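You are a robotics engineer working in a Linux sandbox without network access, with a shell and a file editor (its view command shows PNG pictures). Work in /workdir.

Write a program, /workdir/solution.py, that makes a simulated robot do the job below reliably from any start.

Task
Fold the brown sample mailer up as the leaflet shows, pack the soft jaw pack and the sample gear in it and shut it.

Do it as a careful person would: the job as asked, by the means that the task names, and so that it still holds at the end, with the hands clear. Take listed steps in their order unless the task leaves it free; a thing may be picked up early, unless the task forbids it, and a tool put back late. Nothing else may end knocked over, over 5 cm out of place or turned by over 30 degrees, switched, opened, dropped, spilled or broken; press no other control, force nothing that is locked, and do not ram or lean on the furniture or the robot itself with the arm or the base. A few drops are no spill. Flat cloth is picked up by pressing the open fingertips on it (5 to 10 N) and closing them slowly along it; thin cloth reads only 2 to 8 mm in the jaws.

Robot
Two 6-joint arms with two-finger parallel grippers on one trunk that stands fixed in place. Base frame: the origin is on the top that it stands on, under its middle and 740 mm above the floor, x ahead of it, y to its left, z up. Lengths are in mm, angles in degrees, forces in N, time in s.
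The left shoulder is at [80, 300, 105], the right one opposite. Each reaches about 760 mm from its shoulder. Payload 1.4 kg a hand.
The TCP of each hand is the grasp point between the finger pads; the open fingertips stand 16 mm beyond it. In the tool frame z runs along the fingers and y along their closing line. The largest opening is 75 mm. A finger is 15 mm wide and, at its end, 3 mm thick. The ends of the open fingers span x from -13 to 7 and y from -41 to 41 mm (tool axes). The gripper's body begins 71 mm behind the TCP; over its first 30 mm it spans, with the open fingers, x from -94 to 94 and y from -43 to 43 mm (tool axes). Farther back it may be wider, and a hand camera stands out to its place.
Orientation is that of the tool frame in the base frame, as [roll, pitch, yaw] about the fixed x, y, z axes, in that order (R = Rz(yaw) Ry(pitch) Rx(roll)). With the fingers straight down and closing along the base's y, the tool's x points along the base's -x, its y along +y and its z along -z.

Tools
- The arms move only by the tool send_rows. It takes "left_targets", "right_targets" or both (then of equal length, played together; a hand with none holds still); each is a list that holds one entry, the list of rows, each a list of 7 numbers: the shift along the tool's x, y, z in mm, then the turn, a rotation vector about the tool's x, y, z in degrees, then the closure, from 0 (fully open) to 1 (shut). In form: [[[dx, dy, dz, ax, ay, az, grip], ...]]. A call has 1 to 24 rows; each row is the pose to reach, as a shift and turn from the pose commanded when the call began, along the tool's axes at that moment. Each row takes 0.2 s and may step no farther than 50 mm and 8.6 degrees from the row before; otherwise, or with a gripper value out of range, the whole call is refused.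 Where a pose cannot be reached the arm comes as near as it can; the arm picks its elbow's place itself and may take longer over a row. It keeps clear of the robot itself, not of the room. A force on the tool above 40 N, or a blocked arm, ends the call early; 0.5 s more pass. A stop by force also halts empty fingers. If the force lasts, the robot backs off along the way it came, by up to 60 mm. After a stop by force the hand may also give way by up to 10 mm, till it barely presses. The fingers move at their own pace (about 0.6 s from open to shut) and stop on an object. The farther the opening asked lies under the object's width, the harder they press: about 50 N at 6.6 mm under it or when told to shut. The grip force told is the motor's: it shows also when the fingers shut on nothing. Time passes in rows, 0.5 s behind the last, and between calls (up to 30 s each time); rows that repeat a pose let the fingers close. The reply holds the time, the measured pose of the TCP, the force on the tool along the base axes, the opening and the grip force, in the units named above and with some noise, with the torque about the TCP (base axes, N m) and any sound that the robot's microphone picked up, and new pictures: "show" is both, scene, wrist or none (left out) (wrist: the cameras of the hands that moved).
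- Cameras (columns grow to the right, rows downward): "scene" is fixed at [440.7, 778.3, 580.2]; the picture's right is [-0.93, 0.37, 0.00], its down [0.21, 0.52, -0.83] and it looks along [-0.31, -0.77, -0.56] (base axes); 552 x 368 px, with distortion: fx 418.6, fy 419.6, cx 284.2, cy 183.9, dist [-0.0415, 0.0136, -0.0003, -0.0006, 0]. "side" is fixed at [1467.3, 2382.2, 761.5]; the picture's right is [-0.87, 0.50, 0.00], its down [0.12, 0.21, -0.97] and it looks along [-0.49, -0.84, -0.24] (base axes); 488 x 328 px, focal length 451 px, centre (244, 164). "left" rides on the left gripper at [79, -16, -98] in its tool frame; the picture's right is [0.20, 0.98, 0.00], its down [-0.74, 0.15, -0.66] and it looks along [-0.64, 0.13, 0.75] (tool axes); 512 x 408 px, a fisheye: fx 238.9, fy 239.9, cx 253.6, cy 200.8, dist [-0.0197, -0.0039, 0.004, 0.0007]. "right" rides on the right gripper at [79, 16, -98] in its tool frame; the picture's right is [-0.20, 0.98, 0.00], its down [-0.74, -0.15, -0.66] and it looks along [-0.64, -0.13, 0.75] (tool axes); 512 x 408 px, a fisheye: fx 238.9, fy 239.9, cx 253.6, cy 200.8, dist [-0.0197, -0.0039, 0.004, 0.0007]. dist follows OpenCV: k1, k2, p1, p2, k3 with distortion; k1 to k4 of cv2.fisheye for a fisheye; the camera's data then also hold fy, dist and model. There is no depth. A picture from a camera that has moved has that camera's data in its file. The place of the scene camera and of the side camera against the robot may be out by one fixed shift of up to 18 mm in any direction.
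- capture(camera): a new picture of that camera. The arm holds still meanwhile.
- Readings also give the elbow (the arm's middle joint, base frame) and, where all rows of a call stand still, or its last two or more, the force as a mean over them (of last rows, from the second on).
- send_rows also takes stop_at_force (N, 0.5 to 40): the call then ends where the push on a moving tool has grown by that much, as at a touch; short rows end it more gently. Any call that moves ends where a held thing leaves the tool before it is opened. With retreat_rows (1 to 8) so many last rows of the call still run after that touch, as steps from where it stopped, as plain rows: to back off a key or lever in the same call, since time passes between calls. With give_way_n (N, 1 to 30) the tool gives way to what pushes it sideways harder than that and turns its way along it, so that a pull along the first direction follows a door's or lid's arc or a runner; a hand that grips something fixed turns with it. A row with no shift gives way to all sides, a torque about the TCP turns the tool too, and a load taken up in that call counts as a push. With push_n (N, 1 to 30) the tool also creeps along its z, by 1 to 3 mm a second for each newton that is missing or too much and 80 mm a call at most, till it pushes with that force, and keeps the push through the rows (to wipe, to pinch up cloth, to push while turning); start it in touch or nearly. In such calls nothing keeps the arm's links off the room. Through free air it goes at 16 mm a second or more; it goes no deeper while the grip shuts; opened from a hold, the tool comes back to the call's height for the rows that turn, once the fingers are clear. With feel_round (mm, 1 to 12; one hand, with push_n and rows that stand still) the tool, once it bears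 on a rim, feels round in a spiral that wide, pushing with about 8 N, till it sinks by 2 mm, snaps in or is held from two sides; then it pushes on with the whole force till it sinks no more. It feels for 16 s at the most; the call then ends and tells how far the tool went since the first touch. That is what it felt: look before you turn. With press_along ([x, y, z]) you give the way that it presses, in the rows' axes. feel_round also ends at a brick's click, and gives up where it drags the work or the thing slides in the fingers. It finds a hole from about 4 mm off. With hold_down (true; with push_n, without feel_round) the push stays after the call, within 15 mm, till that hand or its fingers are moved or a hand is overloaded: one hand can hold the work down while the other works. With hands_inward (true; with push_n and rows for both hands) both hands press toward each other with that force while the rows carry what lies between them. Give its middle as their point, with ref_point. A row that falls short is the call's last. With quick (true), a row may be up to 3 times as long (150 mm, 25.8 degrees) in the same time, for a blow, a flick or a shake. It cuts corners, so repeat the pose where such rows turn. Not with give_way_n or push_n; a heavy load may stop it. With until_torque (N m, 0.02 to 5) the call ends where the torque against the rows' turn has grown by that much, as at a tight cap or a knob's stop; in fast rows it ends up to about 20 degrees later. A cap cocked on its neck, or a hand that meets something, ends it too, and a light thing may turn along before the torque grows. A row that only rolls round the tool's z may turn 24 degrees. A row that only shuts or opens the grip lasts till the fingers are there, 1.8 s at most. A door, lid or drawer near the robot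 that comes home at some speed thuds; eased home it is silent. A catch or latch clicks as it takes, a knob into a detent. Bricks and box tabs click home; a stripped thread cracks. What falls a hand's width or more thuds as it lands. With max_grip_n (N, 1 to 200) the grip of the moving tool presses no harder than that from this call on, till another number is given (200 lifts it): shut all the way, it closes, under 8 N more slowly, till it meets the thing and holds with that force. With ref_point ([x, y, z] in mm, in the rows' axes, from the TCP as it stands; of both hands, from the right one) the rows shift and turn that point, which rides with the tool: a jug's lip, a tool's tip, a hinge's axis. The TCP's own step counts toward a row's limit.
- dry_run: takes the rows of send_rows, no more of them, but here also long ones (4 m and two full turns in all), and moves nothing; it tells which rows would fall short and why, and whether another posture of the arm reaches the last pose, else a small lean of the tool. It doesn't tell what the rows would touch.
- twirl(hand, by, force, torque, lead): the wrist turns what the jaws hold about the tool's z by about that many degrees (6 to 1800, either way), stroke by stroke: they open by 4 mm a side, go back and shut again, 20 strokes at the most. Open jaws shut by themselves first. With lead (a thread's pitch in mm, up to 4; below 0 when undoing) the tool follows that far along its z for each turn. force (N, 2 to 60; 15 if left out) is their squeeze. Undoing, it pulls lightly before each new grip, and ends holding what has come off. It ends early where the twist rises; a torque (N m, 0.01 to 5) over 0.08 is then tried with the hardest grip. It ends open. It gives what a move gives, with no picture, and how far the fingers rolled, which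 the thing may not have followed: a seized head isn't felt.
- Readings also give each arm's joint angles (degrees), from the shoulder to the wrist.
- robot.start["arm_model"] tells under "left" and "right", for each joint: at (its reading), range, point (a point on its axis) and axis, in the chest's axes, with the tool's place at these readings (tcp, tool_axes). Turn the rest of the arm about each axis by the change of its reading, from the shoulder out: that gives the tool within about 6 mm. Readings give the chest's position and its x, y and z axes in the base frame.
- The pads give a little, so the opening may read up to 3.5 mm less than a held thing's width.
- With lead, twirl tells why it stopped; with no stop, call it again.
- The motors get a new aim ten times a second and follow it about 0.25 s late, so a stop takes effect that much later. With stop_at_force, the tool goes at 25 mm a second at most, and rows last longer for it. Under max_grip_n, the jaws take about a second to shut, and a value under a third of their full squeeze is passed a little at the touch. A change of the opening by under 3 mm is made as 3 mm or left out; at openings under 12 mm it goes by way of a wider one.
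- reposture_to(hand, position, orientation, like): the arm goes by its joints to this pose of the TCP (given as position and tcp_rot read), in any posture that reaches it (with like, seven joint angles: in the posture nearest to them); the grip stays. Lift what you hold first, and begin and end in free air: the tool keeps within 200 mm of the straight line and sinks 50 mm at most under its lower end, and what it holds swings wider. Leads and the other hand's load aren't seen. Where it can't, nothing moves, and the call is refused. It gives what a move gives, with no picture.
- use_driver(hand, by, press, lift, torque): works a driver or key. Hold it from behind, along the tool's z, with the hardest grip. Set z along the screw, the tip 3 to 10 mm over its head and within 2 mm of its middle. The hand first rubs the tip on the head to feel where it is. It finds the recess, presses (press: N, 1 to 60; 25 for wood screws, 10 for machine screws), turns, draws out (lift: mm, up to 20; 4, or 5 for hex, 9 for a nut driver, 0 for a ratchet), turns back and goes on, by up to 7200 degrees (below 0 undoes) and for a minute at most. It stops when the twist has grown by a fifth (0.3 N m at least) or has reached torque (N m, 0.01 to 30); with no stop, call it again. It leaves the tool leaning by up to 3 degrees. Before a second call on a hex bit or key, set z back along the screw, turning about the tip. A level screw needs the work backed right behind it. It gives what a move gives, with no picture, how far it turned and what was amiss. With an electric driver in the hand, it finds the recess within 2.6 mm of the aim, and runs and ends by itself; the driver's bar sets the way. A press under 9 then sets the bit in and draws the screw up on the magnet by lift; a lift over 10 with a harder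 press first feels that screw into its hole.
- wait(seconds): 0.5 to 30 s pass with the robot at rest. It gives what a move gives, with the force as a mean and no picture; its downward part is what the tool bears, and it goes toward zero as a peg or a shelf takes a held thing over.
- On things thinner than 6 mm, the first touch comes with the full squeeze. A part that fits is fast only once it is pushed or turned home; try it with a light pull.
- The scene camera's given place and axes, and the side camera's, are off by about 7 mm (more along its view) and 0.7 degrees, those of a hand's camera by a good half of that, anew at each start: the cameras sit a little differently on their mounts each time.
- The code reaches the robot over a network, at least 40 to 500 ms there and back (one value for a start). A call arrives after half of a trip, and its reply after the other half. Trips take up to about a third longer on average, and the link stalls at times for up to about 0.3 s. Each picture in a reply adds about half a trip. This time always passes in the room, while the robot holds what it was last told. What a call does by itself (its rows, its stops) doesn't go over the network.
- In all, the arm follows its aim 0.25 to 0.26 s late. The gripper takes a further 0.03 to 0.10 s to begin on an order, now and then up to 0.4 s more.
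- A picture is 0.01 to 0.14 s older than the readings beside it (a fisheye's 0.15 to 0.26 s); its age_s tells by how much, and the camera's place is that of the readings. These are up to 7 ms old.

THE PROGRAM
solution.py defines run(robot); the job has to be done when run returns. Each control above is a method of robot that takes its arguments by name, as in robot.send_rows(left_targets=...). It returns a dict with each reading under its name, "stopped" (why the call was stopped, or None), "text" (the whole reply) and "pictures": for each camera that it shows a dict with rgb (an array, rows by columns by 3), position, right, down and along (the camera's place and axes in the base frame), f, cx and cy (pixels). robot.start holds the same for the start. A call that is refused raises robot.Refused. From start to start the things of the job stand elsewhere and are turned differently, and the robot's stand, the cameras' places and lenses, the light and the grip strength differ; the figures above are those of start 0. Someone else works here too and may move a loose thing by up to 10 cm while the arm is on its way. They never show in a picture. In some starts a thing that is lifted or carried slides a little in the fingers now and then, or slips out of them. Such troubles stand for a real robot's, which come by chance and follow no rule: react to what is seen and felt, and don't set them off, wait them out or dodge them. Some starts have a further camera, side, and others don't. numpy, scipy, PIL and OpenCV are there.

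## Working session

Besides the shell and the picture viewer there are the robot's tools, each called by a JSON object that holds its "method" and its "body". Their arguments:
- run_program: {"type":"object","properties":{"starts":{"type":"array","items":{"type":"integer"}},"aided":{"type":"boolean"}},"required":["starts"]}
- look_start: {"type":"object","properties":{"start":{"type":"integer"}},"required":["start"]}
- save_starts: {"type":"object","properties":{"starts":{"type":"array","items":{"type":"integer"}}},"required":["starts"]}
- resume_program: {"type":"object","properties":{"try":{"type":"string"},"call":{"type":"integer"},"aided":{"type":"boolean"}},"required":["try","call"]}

Start 0 reads:
time: 0.0
left_position: [398.1, 296.9, 114.0]
left_tcp_rot: [-179.8, -1.1, -180.0]
left_contact_force: [0.1, -0.3, -0.2]
left_torque: [0.0, 0.01, 0.01]
left_gripper_width: 75.0
left_grasp_force: 0.1
left_joint angles: [0.4, 25.7, 0.0, 75.7, 79.7, 89.8, 0.3]
left_elbow: [194.8, 299.0, 342.8]
right_position: [397.6, -296.6, 121.1]
right_tcp_rot: [179.7, -1.6, -179.9]
right_contact_force: [0.2, -0.7, 0.2]
right_torque: [0.02, 0.01, 0.03]
right_gripper_width: 75.0
right_grasp_force: 0.1
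right_joint angles: [0.4, 26.2, 0.0, 73.4, 82.0, 89.7, 0.3]
right_elbow: [197.0, -299.1, 342.0]
chest position: [0.1, 0.0, 104.8]
chest axes: [[1.0, 0.0, 0.0], [0.0, 1.0, 0.0], [0.0, 0.0, 1.0]]
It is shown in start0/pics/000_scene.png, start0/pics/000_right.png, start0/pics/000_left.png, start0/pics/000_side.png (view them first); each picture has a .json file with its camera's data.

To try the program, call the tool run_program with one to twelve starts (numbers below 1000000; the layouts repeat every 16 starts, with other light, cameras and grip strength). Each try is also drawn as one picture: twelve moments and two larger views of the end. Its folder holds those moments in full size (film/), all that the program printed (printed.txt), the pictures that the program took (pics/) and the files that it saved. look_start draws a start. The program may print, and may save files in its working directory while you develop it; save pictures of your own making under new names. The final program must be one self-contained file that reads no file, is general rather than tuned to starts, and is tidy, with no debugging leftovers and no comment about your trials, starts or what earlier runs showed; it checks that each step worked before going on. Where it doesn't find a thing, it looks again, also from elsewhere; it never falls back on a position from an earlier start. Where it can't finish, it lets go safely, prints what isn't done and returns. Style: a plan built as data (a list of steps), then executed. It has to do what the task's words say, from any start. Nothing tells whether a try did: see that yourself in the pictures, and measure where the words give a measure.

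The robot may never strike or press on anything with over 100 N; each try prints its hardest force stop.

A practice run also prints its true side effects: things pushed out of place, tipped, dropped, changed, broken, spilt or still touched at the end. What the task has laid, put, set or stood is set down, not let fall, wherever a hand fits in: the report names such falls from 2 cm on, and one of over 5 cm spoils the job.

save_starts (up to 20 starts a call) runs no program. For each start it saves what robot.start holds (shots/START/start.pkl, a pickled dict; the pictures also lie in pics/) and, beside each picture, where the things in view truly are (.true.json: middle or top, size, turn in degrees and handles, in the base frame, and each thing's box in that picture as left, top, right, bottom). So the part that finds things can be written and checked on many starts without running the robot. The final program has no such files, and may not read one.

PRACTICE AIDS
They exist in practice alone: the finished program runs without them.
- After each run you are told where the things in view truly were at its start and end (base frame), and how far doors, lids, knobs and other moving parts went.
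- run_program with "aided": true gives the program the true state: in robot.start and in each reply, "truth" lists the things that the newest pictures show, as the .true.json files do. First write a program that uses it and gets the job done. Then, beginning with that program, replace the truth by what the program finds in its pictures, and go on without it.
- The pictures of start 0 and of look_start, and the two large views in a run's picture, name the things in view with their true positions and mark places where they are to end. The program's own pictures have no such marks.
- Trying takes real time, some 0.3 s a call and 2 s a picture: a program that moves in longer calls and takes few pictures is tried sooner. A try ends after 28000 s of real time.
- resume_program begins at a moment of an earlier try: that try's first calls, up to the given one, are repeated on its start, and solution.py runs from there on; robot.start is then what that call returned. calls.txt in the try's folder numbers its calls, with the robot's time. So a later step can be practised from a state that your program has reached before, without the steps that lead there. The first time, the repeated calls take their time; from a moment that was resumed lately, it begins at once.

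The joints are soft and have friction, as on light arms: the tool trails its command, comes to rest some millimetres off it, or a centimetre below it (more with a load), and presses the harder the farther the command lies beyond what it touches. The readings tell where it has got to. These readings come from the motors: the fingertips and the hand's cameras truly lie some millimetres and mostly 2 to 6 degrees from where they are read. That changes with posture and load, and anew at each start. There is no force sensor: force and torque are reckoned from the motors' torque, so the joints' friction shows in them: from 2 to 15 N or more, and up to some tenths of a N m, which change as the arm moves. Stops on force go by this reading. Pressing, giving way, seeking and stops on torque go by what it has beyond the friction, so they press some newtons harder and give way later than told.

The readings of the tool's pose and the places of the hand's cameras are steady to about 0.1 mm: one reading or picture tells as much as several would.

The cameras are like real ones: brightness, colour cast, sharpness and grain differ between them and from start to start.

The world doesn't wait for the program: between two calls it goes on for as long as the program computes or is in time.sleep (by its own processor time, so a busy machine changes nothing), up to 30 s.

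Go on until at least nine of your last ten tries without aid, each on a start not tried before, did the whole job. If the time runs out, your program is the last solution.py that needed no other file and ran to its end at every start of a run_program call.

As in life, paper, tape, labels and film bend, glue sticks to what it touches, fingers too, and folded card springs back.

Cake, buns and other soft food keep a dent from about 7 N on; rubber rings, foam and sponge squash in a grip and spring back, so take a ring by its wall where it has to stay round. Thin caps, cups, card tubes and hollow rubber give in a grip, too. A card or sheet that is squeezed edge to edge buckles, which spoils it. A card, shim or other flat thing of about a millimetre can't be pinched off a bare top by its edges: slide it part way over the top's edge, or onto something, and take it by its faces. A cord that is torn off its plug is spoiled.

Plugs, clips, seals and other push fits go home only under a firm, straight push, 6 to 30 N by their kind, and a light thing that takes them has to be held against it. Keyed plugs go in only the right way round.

```bash
cd /workdir; ls -laR . | head -60; nproc; free -g; python3 -V
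```

```text
.:
total 16
drwxr-xr-x  4 agent agent 4096 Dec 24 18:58 .
drwxr-xr-x 22 root  root  4096 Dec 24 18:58 ..
drwxr-xr-x  2 agent agent 4096 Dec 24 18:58 pics
drwxr-xr-x  3 agent agent 4096 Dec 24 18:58 start0

./pics:
total 8
drwxr-xr-x 2 agent agent 4096 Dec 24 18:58 .
drwxr-xr-x 4 agent agent 4096 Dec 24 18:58 ..

./start0:
total 12
drwxr-xr-x 3 agent agent 4096 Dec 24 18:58 .
drwxr-xr-x 4 agent agent 4096 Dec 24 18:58 ..
drwxr-xr-x 2 agent agent 4096 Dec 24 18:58 pics

./start0/pics:
total 1176
drwxr-xr-x 2 agent agent   4096 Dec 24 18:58 .
drwxr-xr-x 3 agent agent   4096 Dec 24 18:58 ..
-rw-r--r-- 1 agent agent    270 Jan  1  1970 000_left.json
-rw-r--r-- 1 agent agent 287861 Jan  1  1970 000_left.png
-rw-r--r-- 1 agent agent    273 Jan  1  1970 000_right.json
-rw-r--r-- 1 agent agent 321494 Jan  1  1970 000_right.png
-rw-r--r-- 1 agent agent    274 Jan  1  1970 000_scene.json
-rw-r--r-- 1 agent agent 309402 Jan  1  1970 000_scene.png
-rw-r--r-- 1 agent agent    197 Jan  1  1970 000_side.json
-rw-r--r-- 1 agent agent 251346 Jan  1  1970 000_side.png
2
               total        used        free      shared  buff/cache   available
Mem:               3           0           3           0           0           3
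Swap:              0           0           0
Python 3.13.15
```

View /workdir/start0/pics/000_scene.png

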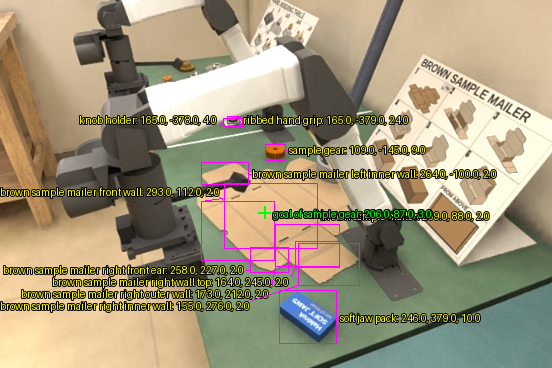

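View /workdir/start0/pics/000_right.png

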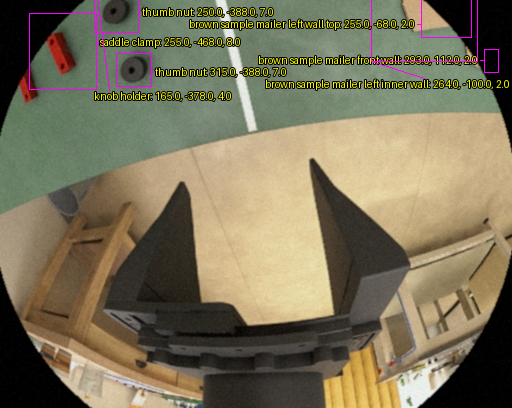

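View /workdir/start0/pics/000_left.png

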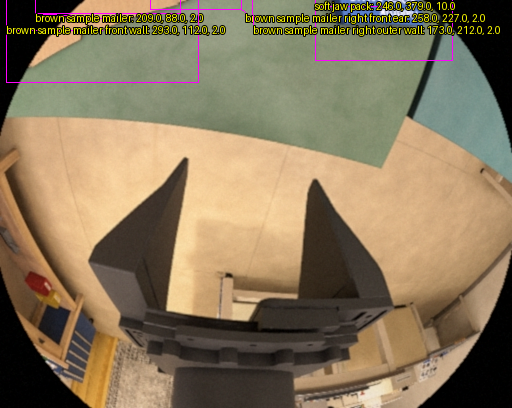

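View /workdir/start0/pics/000_side.png

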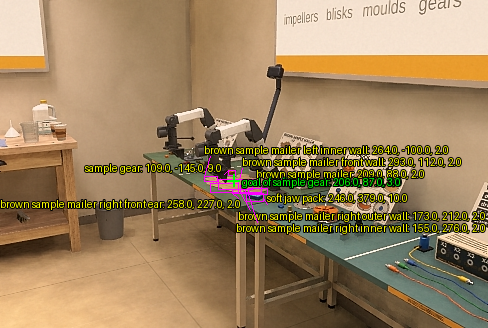

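{"method": "save_starts", "body": {"starts": [0,1,2,3,4,5,6,7,8,9,10,11,12,13,14,15]}}

```text
shots/0: start.pkl, pics/000_scene.true.json, pics/000_right.true.json, pics/000_left.true.json, pics/000_side.true.json
shots/1: start.pkl, pics/000_scene.true.json, pics/000_right.true.json, pics/000_left.true.json, pics/000_side.true.json
shots/2: start.pkl, pics/000_scene.true.json, pics/000_right.true.json, pics/000_left.true.json, pics/000_side.true.json
shots/3: start.pkl, pics/000_scene.true.json, pics/000_right.true.json, pics/000_left.true.json, pics/000_side.true.json
shots/4: start.pkl, pics/000_scene.true.json, pics/000_right.true.json, pics/000_left.true.json, pics/000_side.true.json
shots/5: start.pkl, pics/000_scene.true.json, pics/000_right.true.json, pics/000_left.true.json, pics/000_side.true.json
shots/6: start.pkl, pics/000_scene.true.json, pics/000_right.true.json, pics/000_left.true.json, pics/000_side.true.json
shots/7: start.pkl, pics/000_scene.true.json, pics/000_right.true.json, pics/000_left.true.json, pics/000_side.true.json
shots/8: start.pkl, pics/000_scene.true.json, pics/000_right.true.json, pics/000_left.true.json, pics/000_side.true.json
shots/9: start.pkl, pics/000_scene.true.json, pics/000_right.true.json, pics/000_left.true.json, pics/000_side.true.json
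shots/10: start.pkl, pics/000_scene.true.json, pics/000_right.true.json, pics/000_left.true.json, pics/000_side.true.json
shots/11: start.pkl, pics/000_scene.true.json, pics/000_right.true.json, pics/000_left.true.json, pics/000_side.true.json
shots/12: start.pkl, pics/000_scene.true.json, pics/000_right.true.json, pics/000_left.true.json, pics/000_side.true.json
shots/13: start.pkl, pics/000_scene.true.json, pics/000_right.true.json, pics/000_left.true.json, pics/000_side.true.json
shots/14: start.pkl, pics/000_scene.true.json, pics/000_right.true.json, pics/000_left.true.json, pics/000_side.true.json
shots/15: start.pkl, pics/000_scene.true.json, pics/000_right.true.json, pics/000_left.true.json, pics/000_side.true.json
```

```bash
cd /workdir; cat start0/pics/*.json; ls -R . | head -80
```

```text
{"position": [321.4, 281.2, 214.5], "right": [-0.2012, 0.9795, 0.0001], "down": [0.751, 0.1542, 0.6421], "along": [0.6289, 0.1293, -0.7667], "f": 238.9, "cx": 253.6, "cy": 200.8, "fy": 239.9, "dist": [-0.0197, -0.0039, 0.004, 0.0007], "model": "fisheye", "age_s": 0.247}{"position": [322.1, -280.3, 221.6], "right": [0.2028, 0.9792, -0.0015], "down": [0.757, -0.1558, 0.6345], "along": [0.6211, -0.1298, -0.7728], "f": 238.9, "cx": 253.6, "cy": 200.8, "fy": 239.9, "dist": [-0.0197, -0.0039, 0.004, 0.0007], "model": "fisheye", "age_s": 0.235}{"position": [440.7, 778.3, 580.2], "right": [-0.929, 0.3702, 0.0], "down": [0.2086, 0.5235, -0.8261], "along": [-0.3058, -0.7674, -0.5635], "f": 418.6, "cx": 284.2, "cy": 183.9, "fy": 419.6, "dist": [-0.0415, 0.0136, -0.0003, -0.0006, 0], "model": "radial", "age_s": 0.021}{"position": [1467.3, 2382.2, 761.5], "right": [-0.8657, 0.5006, 0.0], "down": [0.1207, 0.2087, -0.9705], "along": [-0.4858, -0.8402, -0.2411], "f": 450.6, "cx": 244.0, "cy":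 164.0, "age_s": 0.041}.:
pics
shots
start0

./pics:

./shots:
0
1
10
11
12
13
14
15
2
3
4
5
6
7
8
9

./shots/0:
pics
start.pkl

./shots/0/pics:
000_left.json
000_left.png
000_left.true.json
000_right.json
000_right.png
000_right.true.json
000_scene.json
000_scene.png
000_scene.true.json
000_side.json
000_side.png
000_side.true.json

./shots/1:
pics
start.pkl

./shots/1/pics:
000_left.json
000_left.png
000_left.true.json
000_right.json
000_right.png
000_right.true.json
000_scene.json
000_scene.png
000_scene.true.json
000_side.json
000_side.png
000_side.true.json

./shots/10:
pics
start.pkl

./shots/10/pics:
000_left.json
000_left.png
000_left.true.json
000_right.json
000_right.png
000_right.true.json
000_scene.json
000_scene.png
000_scene.true.json
000_side.json
000_side.png
000_side.true.json

./shots/11:
```

```bash
cd /workdir; python3 -c "
import json,pickle
d=json.load(open('shots/0/pics/000_scene.true.json'))
print(type(d))
for x in (d if isinstance(d,list) else d.items()): print(x)
s=pickle.load(open('shots/0/start.pkl','rb'))
for k,v in s.items():
    if k!='pictures': print(k,v)
"
```

```text
<class 'dict'>
('time_s', 0.0)
('things', [{'name': 'brown sample mailer', 'centre': [209.0, 88.0, 2.0], 'size': [196.0, 113.0, 3.0], 'yaw': 106.0, 'tilt': 0, 'foot_top_z': [0.0, 3.0], 'box': [224, 183, 317, 248]}, {'name': 'soft jaw pack', 'centre': [246.0, 379.0, 10.0], 'size': [85.0, 45.0, 20.0], 'yaw': -64.0, 'tilt': 0, 'foot_top_z': [0.0, 20.0], 'box': [279, 290, 336, 343]}, {'name': 'brown sample mailer inside', 'top': [206.0, 87.0, 3.0], 'size': [152.0, 86.0], 'yaw': 106.0}, {'name': 'sample gear', 'centre': [109.0, -145.0, 9.0], 'size': [52.0, 52.0, 18.0], 'yaw': -9.0, 'tilt': 0, 'foot_top_z': [0.0, 18.0], 'box': [265, 144, 285, 160]}, {'name': 'thumb nut', 'centre':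 [315.0, -388.0, 7.0], 'size': [24.0, 24.0, 14.0], 'yaw': 90.0, 'tilt': 0, 'foot_top_z': [0.0, 14.0]}, {'name': 'brown sample mailer right front ear', 'centre': [258.0, 227.0, 2.0], 'handles': [[249.0, 245.0, 2.0]], 'moves': 'turns', 'axis': [0.96, 0.28, 0.0], 'pivot': [267.0, 204.0, 2.0], 'now': -0.0, 'shut_open': [90.0, 0.0], 'box': [250, 247, 288, 272]}, {'name': 'thumb nut', 'centre': [250.0, -388.0, 7.0], 'size': [24.0, 24.0, 14.0], 'yaw': 90.0, 'tilt': 0, 'foot_top_z': [0.0, 14.0]}, {'name': 'brown sample mailer front wall', 'centre': [293.0, 112.0, 2.0], 'moves': 'turns', 'axis': [0.28, -0.96, 0.0], 'pivot': [264.0, 104.0, 2.0], 'now': 0.0, 'shut_open': [90.0, 0.0], 'box': [201, 201, 274, 260]}, {'name': 'saddle clamp', 'centre': [255.0, -468.0, 8.0], 'size': [14.0, 48.0, 16.0], 'yaw': 97.0, 'tilt': 0, 'foot_top_z': [0.0, 16.0]}, {'name': 'brown sample mailer right wall top', 'centre': [164.0, 245.0, 2.0], 'moves': 'turns', 'axis': [0.96, 0.28, 0.0], 'pivot': [165.0, 241.0, 2.0], 'now': 0.0, 'shut_open': [90.0, 0.0], 'box': [295, 241, 339, 267]}, {'name': 'brown sample mailer right outer wall', 'centre': [173.0, 212.0, 2.0], 'moves': 'turns', 'axis': [0.96, 0.28, 0.0], 'pivot': [182.0, 183.0, 2.0], 'now': -0.0, 'shut_open': [90.0, 0.0], 'box': [275, 224, 339, 266]}, {'name': 'ribbed hand grip', 'centre': [165.0, -379.0, 24.0], 'size': [40.0, 40.0, 22.0], 'yaw': 90.0, 'tilt': 87, 'foot_top_z': [3.0, 44.0], 'box': [227, 116, 239, 123]}, {'name': 'brown sample mailer left inner wall', 'centre': [264.0, -100.0, 2.0], 'handles': [[270.0, -122.0, 2.0]], 'moves': 'turns', 'axis': [-0.96, -0.28, 0.0], 'pivot': [256.0, -71.0, 2.0], 'now': 0.0, 'shut_open': [90.0, 0.0], 'box': [201, 162, 248, 184]}, {'name': 'brown sample mailer right inner wall', 'centre': [155.0, 276.0, 2.0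], 'handles': [[149.0, 298.0, 2.0]], 'moves': 'turns', 'axis': [0.96, 0.28, 0.0], 'pivot': [163.0, 248.0, 2.0], 'now': 0.0, 'shut_open': [90.0, 0.0], 'box': [298, 243, 359, 285]}, {'name': 'knob holder', 'centre': [165.0, -378.0, 4.0], 'size': [40.0, 52.0, 8.0], 'yaw': 90.0, 'tilt': 0, 'foot_top_z': [0.0, 8.0], 'box': [223, 118, 242, 126]}, {'name': 'brown sample mailer left wall top', 'centre': [255.0, -68.0, 2.0], 'moves': 'turns', 'axis': [-0.96, -0.28, 0.0], 'pivot': [254.0, -65.0, 2.0], 'now': 0.0, 'shut_open': [90.0, 0.0]}])
stopped None
text time: 0.0
left_position: [398.1, 296.9, 114.0]
left_tcp_rot: [-179.8, -1.1, -180.0]
left_contact_force: [0.1, -0.3, -0.2]
left_torque: [0.0, 0.01, 0.01]
left_gripper_width: 75.0
left_grasp_force: 0.1
left_joint angles: [0.4, 25.7, 0.0, 75.7, 79.7, 89.8, 0.3]
left_elbow: [194.8, 299.0, 342.8]
right_position: [397.6, -296.6, 121.1]
right_tcp_rot: [179.7, -1.6, -179.9]
right_contact_force: [0.2, -0.7, 0.2]
right_torque: [0.02, 0.01, 0.03]
right_gripper_width: 75.0
right_grasp_force: 0.1
right_joint angles: [0.4, 26.2, 0.0, 73.4, 82.0, 89.7, 0.3]
right_elbow: [197.0, -299.1, 342.0]
chest position: [0.1, 0.0, 104.8]
chest axes: [[1.0, 0.0, 0.0], [0.0, 1.0, 0.0], [0.0, 0.0, 1.0]]
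time 0.0
left_position [398.1, 296.9, 114.0]
left_tcp_rot [-179.8, -1.1, -180.0]
left_contact_force [0.1, -0.3, -0.2]
left_torque [0.0, 0.01, 0.01]
left_gripper_width 75.0
left_grasp_force 0.1
left_joint angles [0.4, 25.7, 0.0, 75.7, 79.7, 89.8, 0.3]
left_elbow [194.8, 299.0, 342.8]
right_position [397.6, -296.6, 121.1]
right_tcp_rot [179.7, -1.6, -179.9]
right_contact_force [0.2, -0.7, 0.2]
right_torque [0.02, 0.01, 0.03]
right_gripper_width 75.0
right_grasp_force 0.1
right_joint angles [0.4, 26.2, 0.0, 73.4, 82.0, 89.7, 0.3]
right_elbow [197.0, -299.1, 342.0]
chest position [0.1, 0.0, 104.8]
chest axes [[1.0, 0.0, 0.0], [0.0, 1.0, 0.0], [0.0, 0.0, 1.0]]
arm_model {'left': {'at': [0.38, 25.71, 0.0, 75.66, 79.69, 89.8, 0.33], 'range': [[-148.0, 173.0], [-88.0, 118.0], [0.0, 0.0], [2.0, 175.0], [-88.0, 88.0], [2.0, 178.0], [-118.0, 118.0]], 'point': [[60.0, 300.0, -40.9], [80.0, 299.8, 0.0], [80.0, 299.8, 0.0], [194.5, 299.1, 237.9], [446.6, 297.4, 248.4], [484.7, 297.2, 173.7], [444.5, 297.3, 139.1]], 'axis': [[0.0, 0.0, -1.0], [0.0066, 1.0, 0.0], [0.0, 0.0, 0.0], [0.0066, 1.0, 0.0], [0.0066, 1.0, 0.0], [0.9998, -0.0066, -0.0186], [0.0186, 0.0034, 0.9998]], 'slides': [False, False, False, False, False, False, False], 'tcp': [398.1, 296.9, 9.0], 'tool_axes': [[-0.9998, 0.0008, 0.0186], [0.0007, 1.0, -0.0034], [-0.0186, -0.0034, -0.9998]]}, 'right': {'at': [0.38, 26.23, 0.0, 73.39, 81.99, 89.73, 0.33], 'range': [[-148.0, 173.0], [-88.0, 118.0], [0.0, 0.0], [2.0, 175.0], [-88.0, 88.0], [2.0, 178.0], [-118.0, 118.0]], 'point': [[60.0, -300.0, -40.9], [80.0, -299.8, 0.0], [80.0, -299.8, 0.0], [196.7, -299.1, 236.8], [448.3, -297.4, 255.0], [485.7, -297.2, 179.9], [445.2, -297.3, 145.8]], 'axis': [[0.0, 0.0, 1.0], [-0.0067, 1.0, 0.0], [0.0, 0.0, 0.0], [-0.0067, 1.0, 0.0], [-0.0067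, 1.0, 0.0], [-0.9996, -0.0067, 0.0283], [-0.0284, 0.0045, -0.9996]], 'slides': [False, False, False, False, False, False, False], 'tcp': [397.5, -296.7, 16.1], 'tool_axes': [[-0.9996, -0.0009, 0.0283], [-0.0008, 1.0, 0.0045], [-0.0284, 0.0045, -0.9996]]}}
```

```bash
cd /workdir; python3 -c "
from PIL import Image
im=Image.open('shots/0/pics/000_scene.png'); im.resize((1656,1104),Image.LANCZOS).save('pics/s0.png')
W=Image.new('RGB',(552*4,368*4))
for i in range(16): W.paste(Image.open(f'shots/{i}/pics/000_scene.png'),(552*(i%4),368*(i//4)))
W.save('pics/all_scene.png')
"
```

```text
(no output)
```

View /workdir/pics/s0.png

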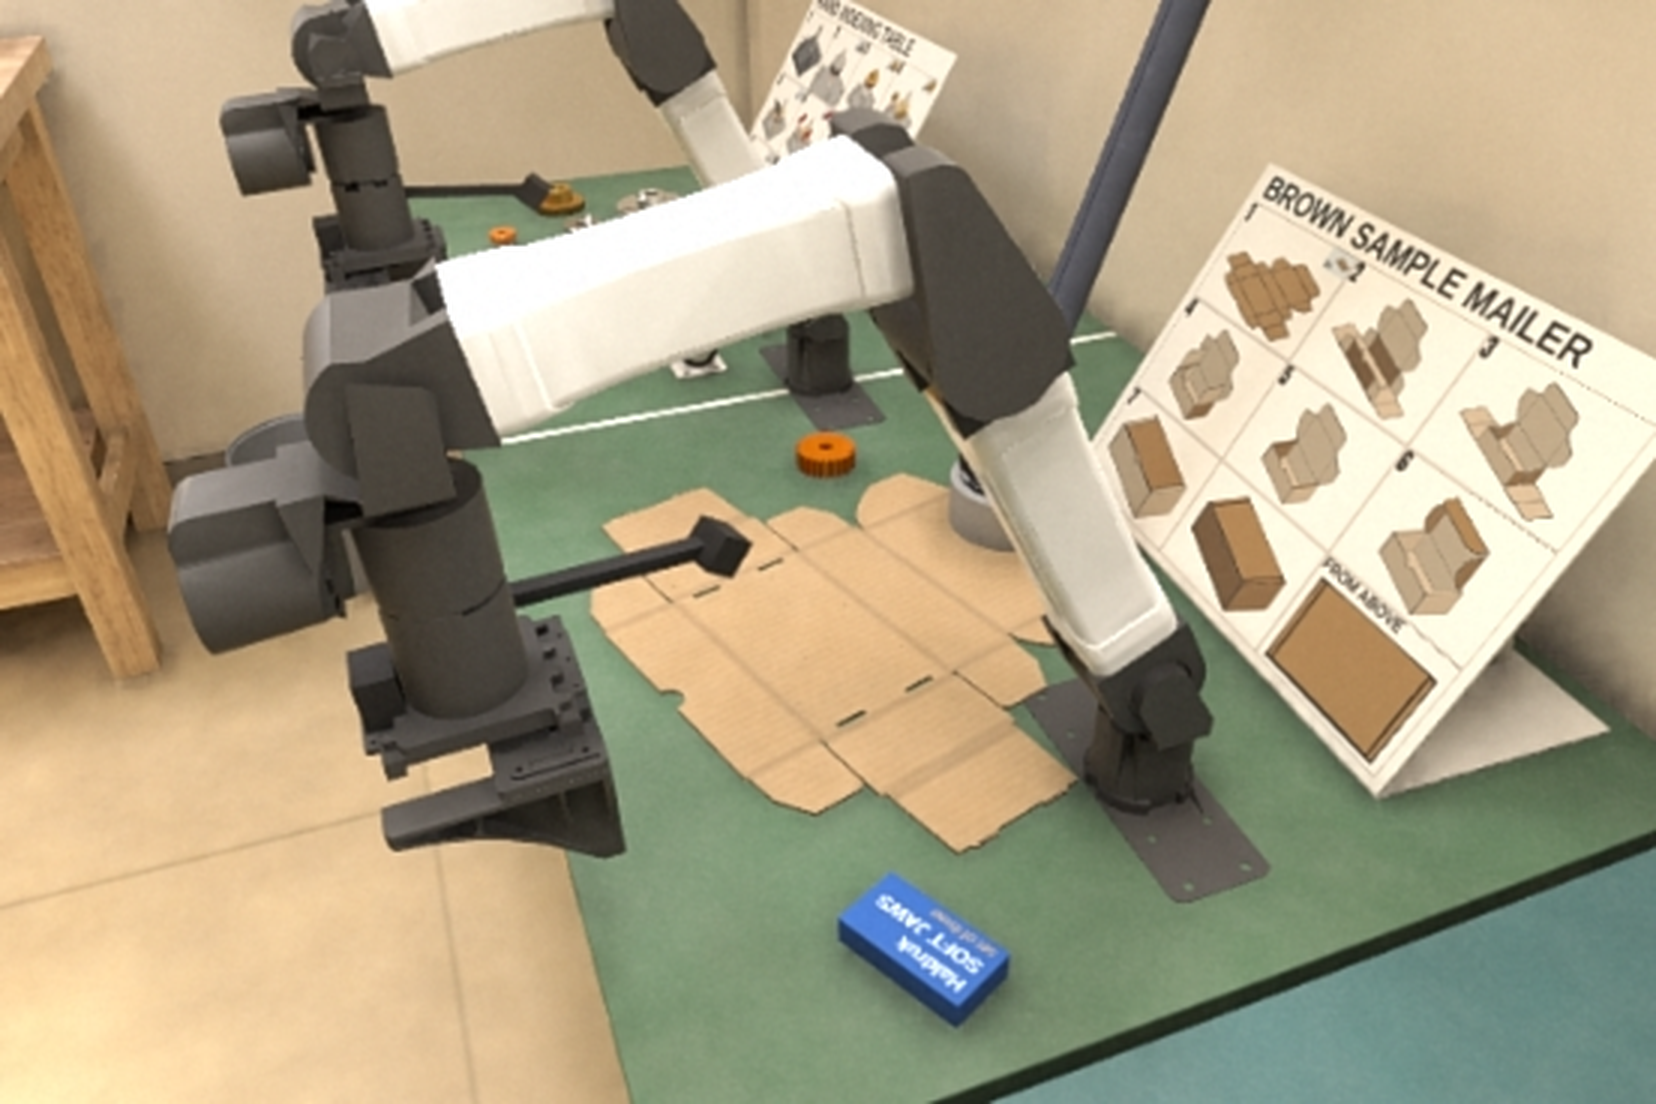

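View /workdir/pics/all_scene.png

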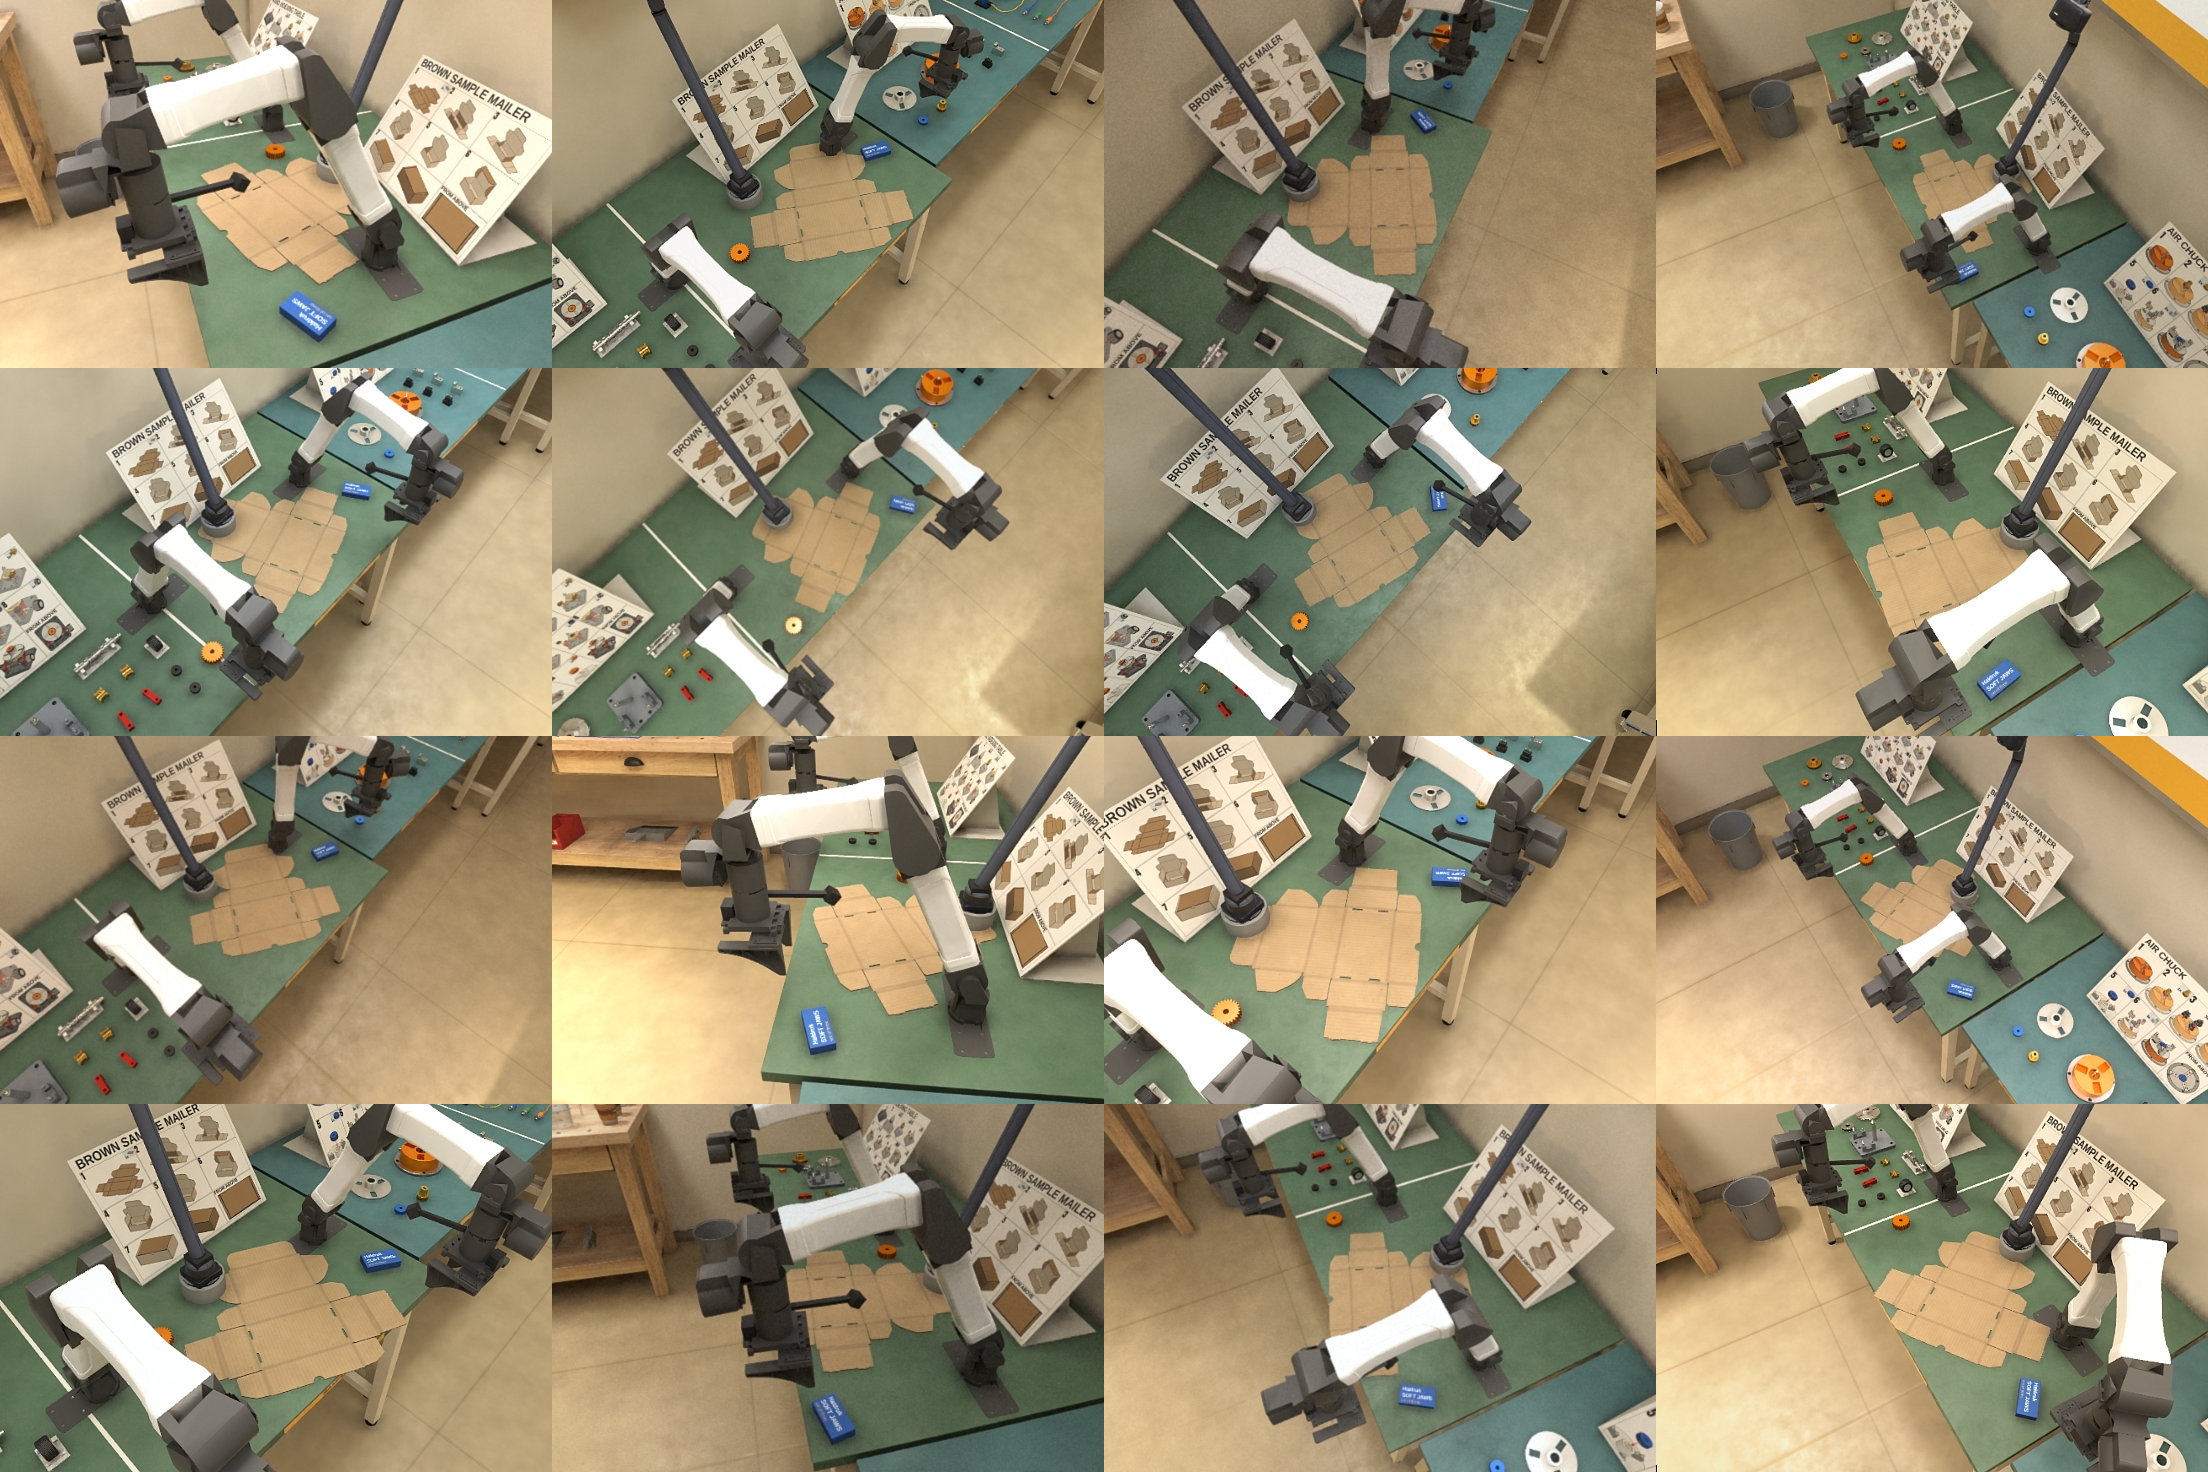

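```bash
cd /workdir; python3 -c "
import json,pickle,glob
for i in range(16):
    T={}
    for f in glob.glob(f'shots/{i}/pics/*.true.json'):
        for t in json.load(open(f))['things']:
            T[t['name']]=t
    s=pickle.load(open(f'shots/{i}/start.pkl','rb'))
    m=T['brown sample mailer']
    print(i,'M',m['centre'],m['size'],m['yaw'],'in',T.get('brown sample mailer inside',{}).get('top'),T.get('brown sample mailer inside',{}).get('size'),'| P',T['soft jaw pack']['centre'],T['soft jaw pack']['size'],T['soft jaw pack']['yaw'],'| G',T.get('sample gear',{}).get('centre'),T.get('sample gear',{}).get('size'))
    print('    cam',s['pictures']['scene']['position'],s['pictures']['scene']['f'],s['pictures']['scene']['rgb'].shape,s['pictures']['left']['rgb'].shape,list(s['pictures']), s['left_position'], s['right_position'], s['arm_model']['left']['point'][0], s['arm_model']['right']['point'][0])
"; python3 -c "
import json,glob,numpy as np
A={}
for i in range(16):
    T={}
    for f in glob.glob(f'/workdir/shots/{i}/pics/*.true.json'):
        for t in json.load(open(f))['things']:
            T[t['name']]=t
    m=T['brown sample mailer']
    w=T.get('brown sample mailer front wall')
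    a=np.radians(m['yaw']-90); R=np.array([[np.cos(a),np.sin(a),0],[-np.sin(a),np.cos(a),0],[0,0,1]]); c=np.array(m['centre'])*[1,1,0]
    for n,t in T.items():
        if 'mailer' in n and 'pivot' in t:
            A.setdefault(n,[]).append((i,(R@(np.array(t['centre'])-c)).round(0),(R@(np.array(t['pivot'])-c)).round(0),(R@np.array(t['axis'])).round(1),[(R@(np.array(h)-c)).round(0) for h in t.get('handles',[])],t['shut_open']))
for n in sorted(A):
    print(n)
    for r in A[n][:4]: print('   ',r)
"
```

```text
0 M [209.0, 88.0, 2.0] [196.0, 113.0, 3.0] 106.0 in [206.0, 87.0, 3.0] [152.0, 86.0] | P [246.0, 379.0, 10.0] [85.0, 45.0, 20.0] -64.0 | G [109.0, -145.0, 9.0] [52.0, 52.0, 18.0]
    cam [440.7 778.3 580.2] 418.6 (368, 552, 3) (408, 512, 3) ['scene', 'right', 'left', 'side'] [398.1, 296.9, 114.0] [397.6, -296.6, 121.1] [60.0, 300.0, -40.9] [60.0, -300.0, -40.9]
1 M [240.0, 112.0, 2.0] [196.0, 113.0, 3.0] 54.0 in [237.0, 115.0, 3.0] [152.0, 86.0] | P [177.0, 381.0, 10.0] [85.0, 45.0, 20.0] 63.0 | G [137.0, -140.0, 9.0] [52.0, 52.0, 18.0]
    cam [ 740.2 -407.7 1186.1] 484.9 (368, 552, 3) (408, 512, 3) ['scene', 'right', 'left', 'side'] [187.0, 627.6, 113.0] [396.9, -297.3, 121.1] [60.0, 300.0, -40.9] [60.0, -300.0, -40.9]
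2 M [237.0, 88.0, 2.0] [196.0, 113.0, 3.0] 119.0 in [233.0, 86.0, 3.0] [152.0, 86.0] | P [204.0, 385.0, 10.0] [85.0, 45.0, 20.0] 147.0 | G [261.0, -220.0, 9.0] [52.0, 52.0, 18.0]
    cam [ 471.4 -397.   857.6] 362.6 (368, 552, 3) (408, 512, 3) ['scene', 'right', 'left', 'side'] [194.2, 526.4, 114.6] [396.4, -296.6, 121.9] [60.0, 300.0, -40.9] [60.0, -300.0, -40.9]
3 M [214.0, -4.0, 2.0] [196.0, 113.0, 3.0] 85.0 in [210.0, -4.0, 3.0] [152.0, 86.0] | P [326.0, 276.0, 10.0] [85.0, 45.0, 20.0] 1.0 | G [291.0, -317.0, 9.0] [52.0, 52.0, 18.0]
    cam [ 716.   860.1 1446.3] 484.9 (368, 552, 3) (408, 512, 3) ['scene', 'right', 'left', 'side'] [394.6, 297.0, 118.5] [398.3, -297.3, 125.0] [60.0, 300.0, -40.9] [60.0, -300.0, -40.9]
4 M [217.0, 94.0, 2.0] [196.0, 113.0, 3.0] 108.0 in [213.0, 93.0, 3.0] [152.0, 86.0] | P [228.0, 372.0, 10.0] [85.0, 45.0, 20.0] 27.0 | G [283.0, -300.0, 9.0] [52.0, 52.0, 18.0]
    cam [ 744.9 -581.8 1106.5] 484.9 (368, 552, 3) (408, 512, 3) ['scene', 'right', 'left', 'side'] [395.6, 296.6, 114.4] [395.5, -297.2, 122.0] [60.0, 300.0, -40.9] [60.0, -300.0, -40.9]
5 M [210.0, 63.0, 2.0] [196.0, 113.0, 3.0] 111.0 in [207.0, 61.0, 3.0] [152.0, 86.0] | P [283.0, 323.0, 10.0] [85.0, 45.0, 20.0] -151.0 | G [297.0, -222.0, 9.0] [52.0, 52.0, 18.0]
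    cam [ 389.9 -127.1 1024.3] 313.4 (368, 552, 3) (408, 512, 3) ['scene', 'right', 'left', 'side'] [397.2, 296.8, 131.1] [399.8, -297.1, 126.5] [60.0, 300.0, -40.9] [60.0, -300.0, -40.9]
6 M [249.0, 28.0, 2.0] [196.0, 113.0, 3.0] 74.0 in [245.0, 29.0, 3.0] [152.0, 86.0] | P [304.0, 332.0, 10.0] [85.0, 45.0, 20.0] -42.0 | G [244.0, -252.0, 9.0] [52.0, 52.0, 18.0]
    cam [ 406.8  -30.8 1022.1] 320.1 (368, 552, 3) (408, 512, 3) ['scene', 'right', 'left', 'side'] [395.3, 296.6, 128.0] [398.8, -297.5, 127.1] [60.0, 300.0, -40.9] [60.0, -300.0, -40.9]
7 M [292.0, -7.0, 2.0] [196.0, 113.0, 3.0] 81.0 in [288.0, -6.0, 3.0] [152.0, 86.0] | P [275.0, 300.0, 10.0] [85.0, 45.0, 20.0] -173.0 | G [257.0, -308.0, 9.0] [52.0, 52.0, 18.0]
    cam [512.6 458.  847.4] 395.0 (368, 552, 3) (408, 512, 3) ['scene', 'right', 'left', 'side'] [397.4, 296.8, 113.5] [398.5, -297.0, 120.4] [60.0, 300.0, -40.9] [60.0, -300.0, -40.9]
8 M [221.0, 63.0, 2.0] [196.0, 113.0, 3.0] 56.0 in [217.0, 66.0, 3.0] [152.0, 86.0] | P [207.0, 379.0, 10.0] [85.0, 45.0, 20.0] 68.0 | G [336.0, -236.0, 9.0] [52.0, 52.0, 18.0]
    cam [ 628.1 -326.9  900.1] 342.3 (368, 552, 3) (408, 512, 3) ['scene', 'right', 'left', 'side'] [211.3, 517.1, 112.8] [397.5, -297.2, 121.1] [60.0, 300.0, -40.9] [60.0, -300.0, -40.9]
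9 M [239.0, 95.0, 2.0] [196.0, 113.0, 3.0] 111.0 in [235.0, 93.0, 3.0] [152.0, 86.0] | P [331.0, 374.0, 10.0] [85.0, 45.0, 20.0] -71.0 | G [151.0, -178.0, 9.0] [52.0, 52.0, 18.0]
    cam [250.3 825.4 613. ] 413.8 (368, 552, 3) (408, 512, 3) ['scene', 'right', 'left', 'side'] [397.4, 296.7, 114.2] [397.0, -297.1, 121.4] [60.0, 300.0, -40.9] [60.0, -300.0, -40.9]
10 M [252.0, 108.0, 2.0] [196.0, 113.0, 3.0] 121.0 in [248.0, 106.0, 3.0] [152.0, 86.0] | P [298.0, 379.0, 10.0] [85.0, 45.0, 20.0] -147.0 | G [145.0, -188.0, 9.0] [52.0, 52.0, 18.0]
    cam [ 643.7 -355.   835.9] 469.7 (368, 552, 3) (408, 512, 3) ['scene', 'right', 'left', 'side'] [396.0, 296.9, 114.4] [397.6, -297.1, 121.1] [60.0, 300.0, -40.9] [60.0, -300.0, -40.9]
11 M [197.0, -1.0, 2.0] [196.0, 113.0, 3.0] 115.0 in [194.0, -3.0, 3.0] [152.0, 86.0] | P [230.0, 321.0, 10.0] [85.0, 45.0, 20.0] -50.0 | G [228.0, -338.0, 9.0] [52.0, 52.0, 18.0]
    cam [ 673.2  830.6 1493.1] 484.9 (368, 552, 3) (408, 512, 3) ['scene', 'right', 'left', 'side'] [397.4, 296.7, 113.6] [397.9, -296.9, 120.5] [60.0, 300.0, -40.9] [60.0, -300.0, -40.9]
12 M [242.0, 49.0, 2.0] [196.0, 113.0, 3.0] 63.0 in [239.0, 51.0, 3.0] [152.0, 86.0] | P [238.0, 337.0, 10.0] [85.0, 45.0, 20.0] 59.0 | G [55.0, -159.0, 9.0] [52.0, 52.0, 18.0]
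    cam [ 626.1 -394.1  779.3] 468.4 (368, 552, 3) (408, 512, 3) ['scene', 'right', 'left', 'side'] [397.9, 296.8, 114.2] [397.1, -297.4, 120.9] [60.0, 300.0, -40.9] [60.0, -300.0, -40.9]
13 M [286.0, 4.0, 2.0] [196.0, 113.0, 3.0] 84.0 in [282.0, 5.0, 3.0] [152.0, 86.0] | P [365.0, 340.0, 10.0] [85.0, 45.0, 20.0] 103.0 | G [93.0, -167.0, 9.0] [52.0, 52.0, 18.0]
    cam [451.9 782.9 629.4] 418.0 (368, 552, 3) (408, 512, 3) ['scene', 'right', 'left', 'side'] [397.5, 297.2, 113.8] [397.0, -297.0, 121.1] [60.0, 300.0, -40.9] [60.0, -300.0, -40.9]
14 M [248.0, 22.0, 2.0] [196.0, 113.0, 3.0] 72.0 in [245.0, 23.0, 3.0] [152.0, 86.0] | P [253.0, 323.0, 10.0] [85.0, 45.0, 20.0] 149.0 | G [252.0, -278.0, 9.0] [52.0, 52.0, 18.0]
    cam [417.1 481.6 890.4] 359.2 (368, 552, 3) (408, 512, 3) ['scene', 'right', 'left', 'side'] [396.6, 297.0, 114.3] [397.9, -296.7, 121.3] [60.0, 300.0, -40.9] [60.0, -300.0, -40.9]
15 M [251.0, 106.0, 2.0] [196.0, 113.0, 3.0] 126.0 in [248.0, 104.0, 3.0] [152.0, 86.0] | P [238.0, 380.0, 10.0] [85.0, 45.0, 20.0] 47.0 | G [245.0, -251.0, 9.0] [52.0, 52.0, 18.0]
    cam [558.7 553.3 867.2] 400.1 (368, 552, 3) (408, 512, 3) ['scene', 'right', 'left', 'side'] [195.0, 525.5, 126.6] [399.4, -296.9, 126.9] [60.0, 300.0, -40.9] [60.0, -300.0, -40.9]
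brown sample mailer front wall
    (0, array([87., -0.,  2.]), array([57.,  0.,  2.]), array([ 0., -1.,  0.]), [], [90.0, 0.0])
    (4, array([87.,  1.,  2.]), array([57.,  0.,  2.]), array([ 0., -1.,  0.]), [], [90.0, 0.0])
    (5, array([87., -0.,  2.]), array([57., -0.,  2.]), array([ 0., -1.,  0.]), [], [90.0, 0.0])
    (9, array([87., -0.,  2.]), array([57., -0.,  2.]), array([ 0., -1.,  0.]), [], [90.0, 0.0])
brown sample mailer left back ear
    (11, array([ -85., -120.,    2.]), array([-87., -95.,   2.]), array([-1., -0.,  0.]), [array([ -81., -140.,    2.])], [90.0, 0.0])
brown sample mailer left front ear
    (1, array([  86., -119.,    2.]), array([ 88., -94.,   2.]), array([-1., -0.,  0.]), [array([  82., -138.,    2.])], [90.0, 0.0])
    (3, array([  85., -120.,    2.]), array([ 87., -96.,   2.]), array([-1.,  0.,  0.]), [array([  80., -140.,    2.])], [90.0, 0.0])
    (5, array([  86., -120.,    2.]), array([ 88., -95.,   2.]), array([-1., -0.,  0.]), [array([  82., -140.,    2.])], [90.0, 0.0])
    (6, array([  84., -120.,    2.]), array([ 87., -96.,   2.]), array([-1.,  0.,  0.]), [array([  81., -140.,    2.])], [90.0, 0.0])
brown sample mailer left inner wall
    (0, array([   1., -196.,    2.]), array([   1., -166.,    2.]), array([-1., -0.,  0.]), [array([   1., -219.,    2.])], [90.0, 0.0])
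    (2, array([   1., -196.,    2.]), array([   1., -166.,    2.]), array([-1., -0.,  0.]), [array([   1., -219.,    2.])], [90.0, 0.0])
    (3, array([  -1., -196.,    2.]), array([  -2., -166.,    2.]), array([-1.,  0.,  0.]), [array([  -1., -219.,    2.])], [90.0, 0.0])
    (4, array([   1., -196.,    2.]), array([   2., -166.,    2.]), array([-1., -0.,  0.]), [array([   2., -218.,    2.])], [90.0, 0.0])
brown sample mailer left outer wall
    (3, array([  -1., -129.,    2.]), array([ -0., -98.,   2.]), array([-1.,  0.,  0.]), [], [90.0, 0.0])
    (5, array([   1., -129.,    2.]), array([  1., -99.,   2.]), array([-1., -0.,  0.]), [], [90.0, 0.0])
    (7, array([   1., -129.,    2.]), array([  0., -98.,   2.]), array([-1., -0.,  0.]), [], [90.0, 0.0])
    (11, array([   0., -129.,    2.]), array([  0., -98.,   2.]), array([-1., -0.,  0.]), [], [90.0, 0.0])
brown sample mailer left wall top
    (0, array([   1., -163.,    2.]), array([   1., -159.,    2.]), array([-1., -0.,  0.]), [], [90.0, 0.0])
    (2, array([   0., -162.,    2.]), array([   1., -159.,    2.]), array([-1., -0.,  0.]), [], [90.0, 0.0])
    (3, array([  -1., -163.,    2.]), array([  -1., -160.,    2.]), array([-1.,  0.,  0.]), [], [90.0, 0.0])
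    (4, array([   2., -163.,    2.]), array([   2., -159.,    2.]), array([-1., -0.,  0.]), [], [90.0, 0.0])
brown sample mailer right back ear
    (6, array([-84., 120.,   2.]), array([-87.,  96.,   2.]), array([ 1., -0.,  0.]), [array([-81., 140.,   2.])], [90.0, 0.0])
    (7, array([-87., 119.,   2.]), array([-89.,  94.,   2.]), array([1., 0., 0.]), [array([-83., 139.,   2.])], [90.0, 0.0])
    (12, array([-87., 120.,   2.]), array([-88.,  94.,   2.]), array([1., 0., 0.]), [array([-83., 138.,   2.])], [90.0, 0.0])
    (13, array([-87., 120.,   2.]), array([-89.,  94.,   2.]), array([1., 0., 0.]), [array([-83., 139.,   2.])], [90.0, 0.0])
brown sample mailer right front ear
    (0, array([ 85., 120.,   2.]), array([88., 96.,  2.]), array([1., 0., 0.]), [array([ 82., 140.,   2.])], [90.0, 0.0])
    (3, array([ 86., 119.,   2.]), array([88., 94.,  2.]), array([ 1., -0.,  0.]), [array([ 82., 139.,   2.])], [90.0, 0.0])
    (4, array([ 84., 121.,   2.]), array([87., 96.,  2.]), array([1., 0., 0.]), [array([ 80., 140.,   2.])], [90.0, 0.0])
    (5, array([ 86., 120.,   2.]), array([88., 95.,  2.]), array([1., 0., 0.]), [array([ 81., 139.,   2.])], [90.0, 0.0])
brown sample mailer right inner wall
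    (0, array([ -0., 196.,   2.]), array([ -0., 166.,   2.]), array([1., 0., 0.]), [array([  0., 218.,   2.])], [90.0, 0.0])
    (2, array([ -1., 196.,   2.]), array([ -1., 166.,   2.]), array([1., 0., 0.]), [array([ -1., 219.,   2.])], [90.0, 0.0])
    (3, array([  1., 196.,   2.]), array([  1., 166.,   2.]), array([ 1., -0.,  0.]), [array([  1., 218.,   2.])], [90.0, 0.0])
    (4, array([ -1., 196.,   2.]), array([ -2., 167.,   2.]), array([1., 0., 0.]), [array([ -2., 218.,   2.])], [90.0, 0.0])
brown sample mailer right lid wing
    (1, array([-174.,  108.,    2.]), array([-172.,   87.,    2.]), array([1., 0., 0.]), [array([-185.,  130.,    2.])], [90.0, 0.0])
    (8, array([-174.,  109.,    2.]), array([-171.,   87.,    2.]), array([ 1., -0.,  0.]), [array([-185.,  131.,    2.])], [90.0, 0.0])
    (12, array([-174.,  108.,    2.]), array([-171.,   85.,    2.]), array([1., 0., 0.]), [array([-185.,  130.,    2.])], [90.0, 0.0])
brown sample mailer right outer wall
    (0, array([ -0., 129.,   2.]), array([ 0., 99.,  2.]), array([1., 0., 0.]), [], [90.0, 0.0])
    (3, array([  1., 129.,   2.]), array([ 0., 98.,  2.]), array([ 1., -0.,  0.]), [], [90.0, 0.0])
    (4, array([ -1., 129.,   2.]), array([-1., 98.,  2.]), array([1., 0., 0.]), [], [90.0, 0.0])
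    (5, array([  0., 129.,   2.]), array([ 0., 98.,  2.]), array([1., 0., 0.]), [], [90.0, 0.0])
brown sample mailer right wall top
    (0, array([  0., 163.,   2.]), array([ -0., 159.,   2.]), array([1., 0., 0.]), [], [90.0, 0.0])
    (3, array([  1., 163.,   2.]), array([  0., 160.,   2.]), array([ 1., -0.,  0.]), [], [90.0, 0.0])
    (4, array([ -1., 162.,   2.]), array([ -1., 159.,   2.]), array([1., 0., 0.]), [], [90.0, 0.0])
    (5, array([  0., 163.,   2.]), array([  0., 160.,   2.]), array([1., 0., 0.]), [], [90.0, 0.0])
```

```bash
cd /workdir; python3 -c "
from PIL import Image
import cv2, numpy as np
im=cv2.imread('shots/0/pics/000_scene.png')
src=np.float32([[423,55],[565,125],[460,266],[350,150]])
H=cv2.getPerspectiveTransform(src,np.float32([[50,50],[1250,50],[1250,1250],[50,1250]]))
cv2.imwrite('pics/leaf0.png',cv2.warpPerspective(im,H,(1300,1300),flags=cv2.INTER_CUBIC))
Image.open('shots/10/pics/000_scene.png').resize((1656,1104),Image.LANCZOS).save('pics/s10.png')
Image.open('shots/12/pics/000_scene.png').resize((1656,1104),Image.LANCZOS).save('pics/s12.png')
"; cat shots/0/pics/000_scene.true.json | python3 -c "
import json,sys
d=json.load(sys.stdin)
for k in d:
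    if k!='things': print(k,d[k])"
```

```text
time_s 0.0
```

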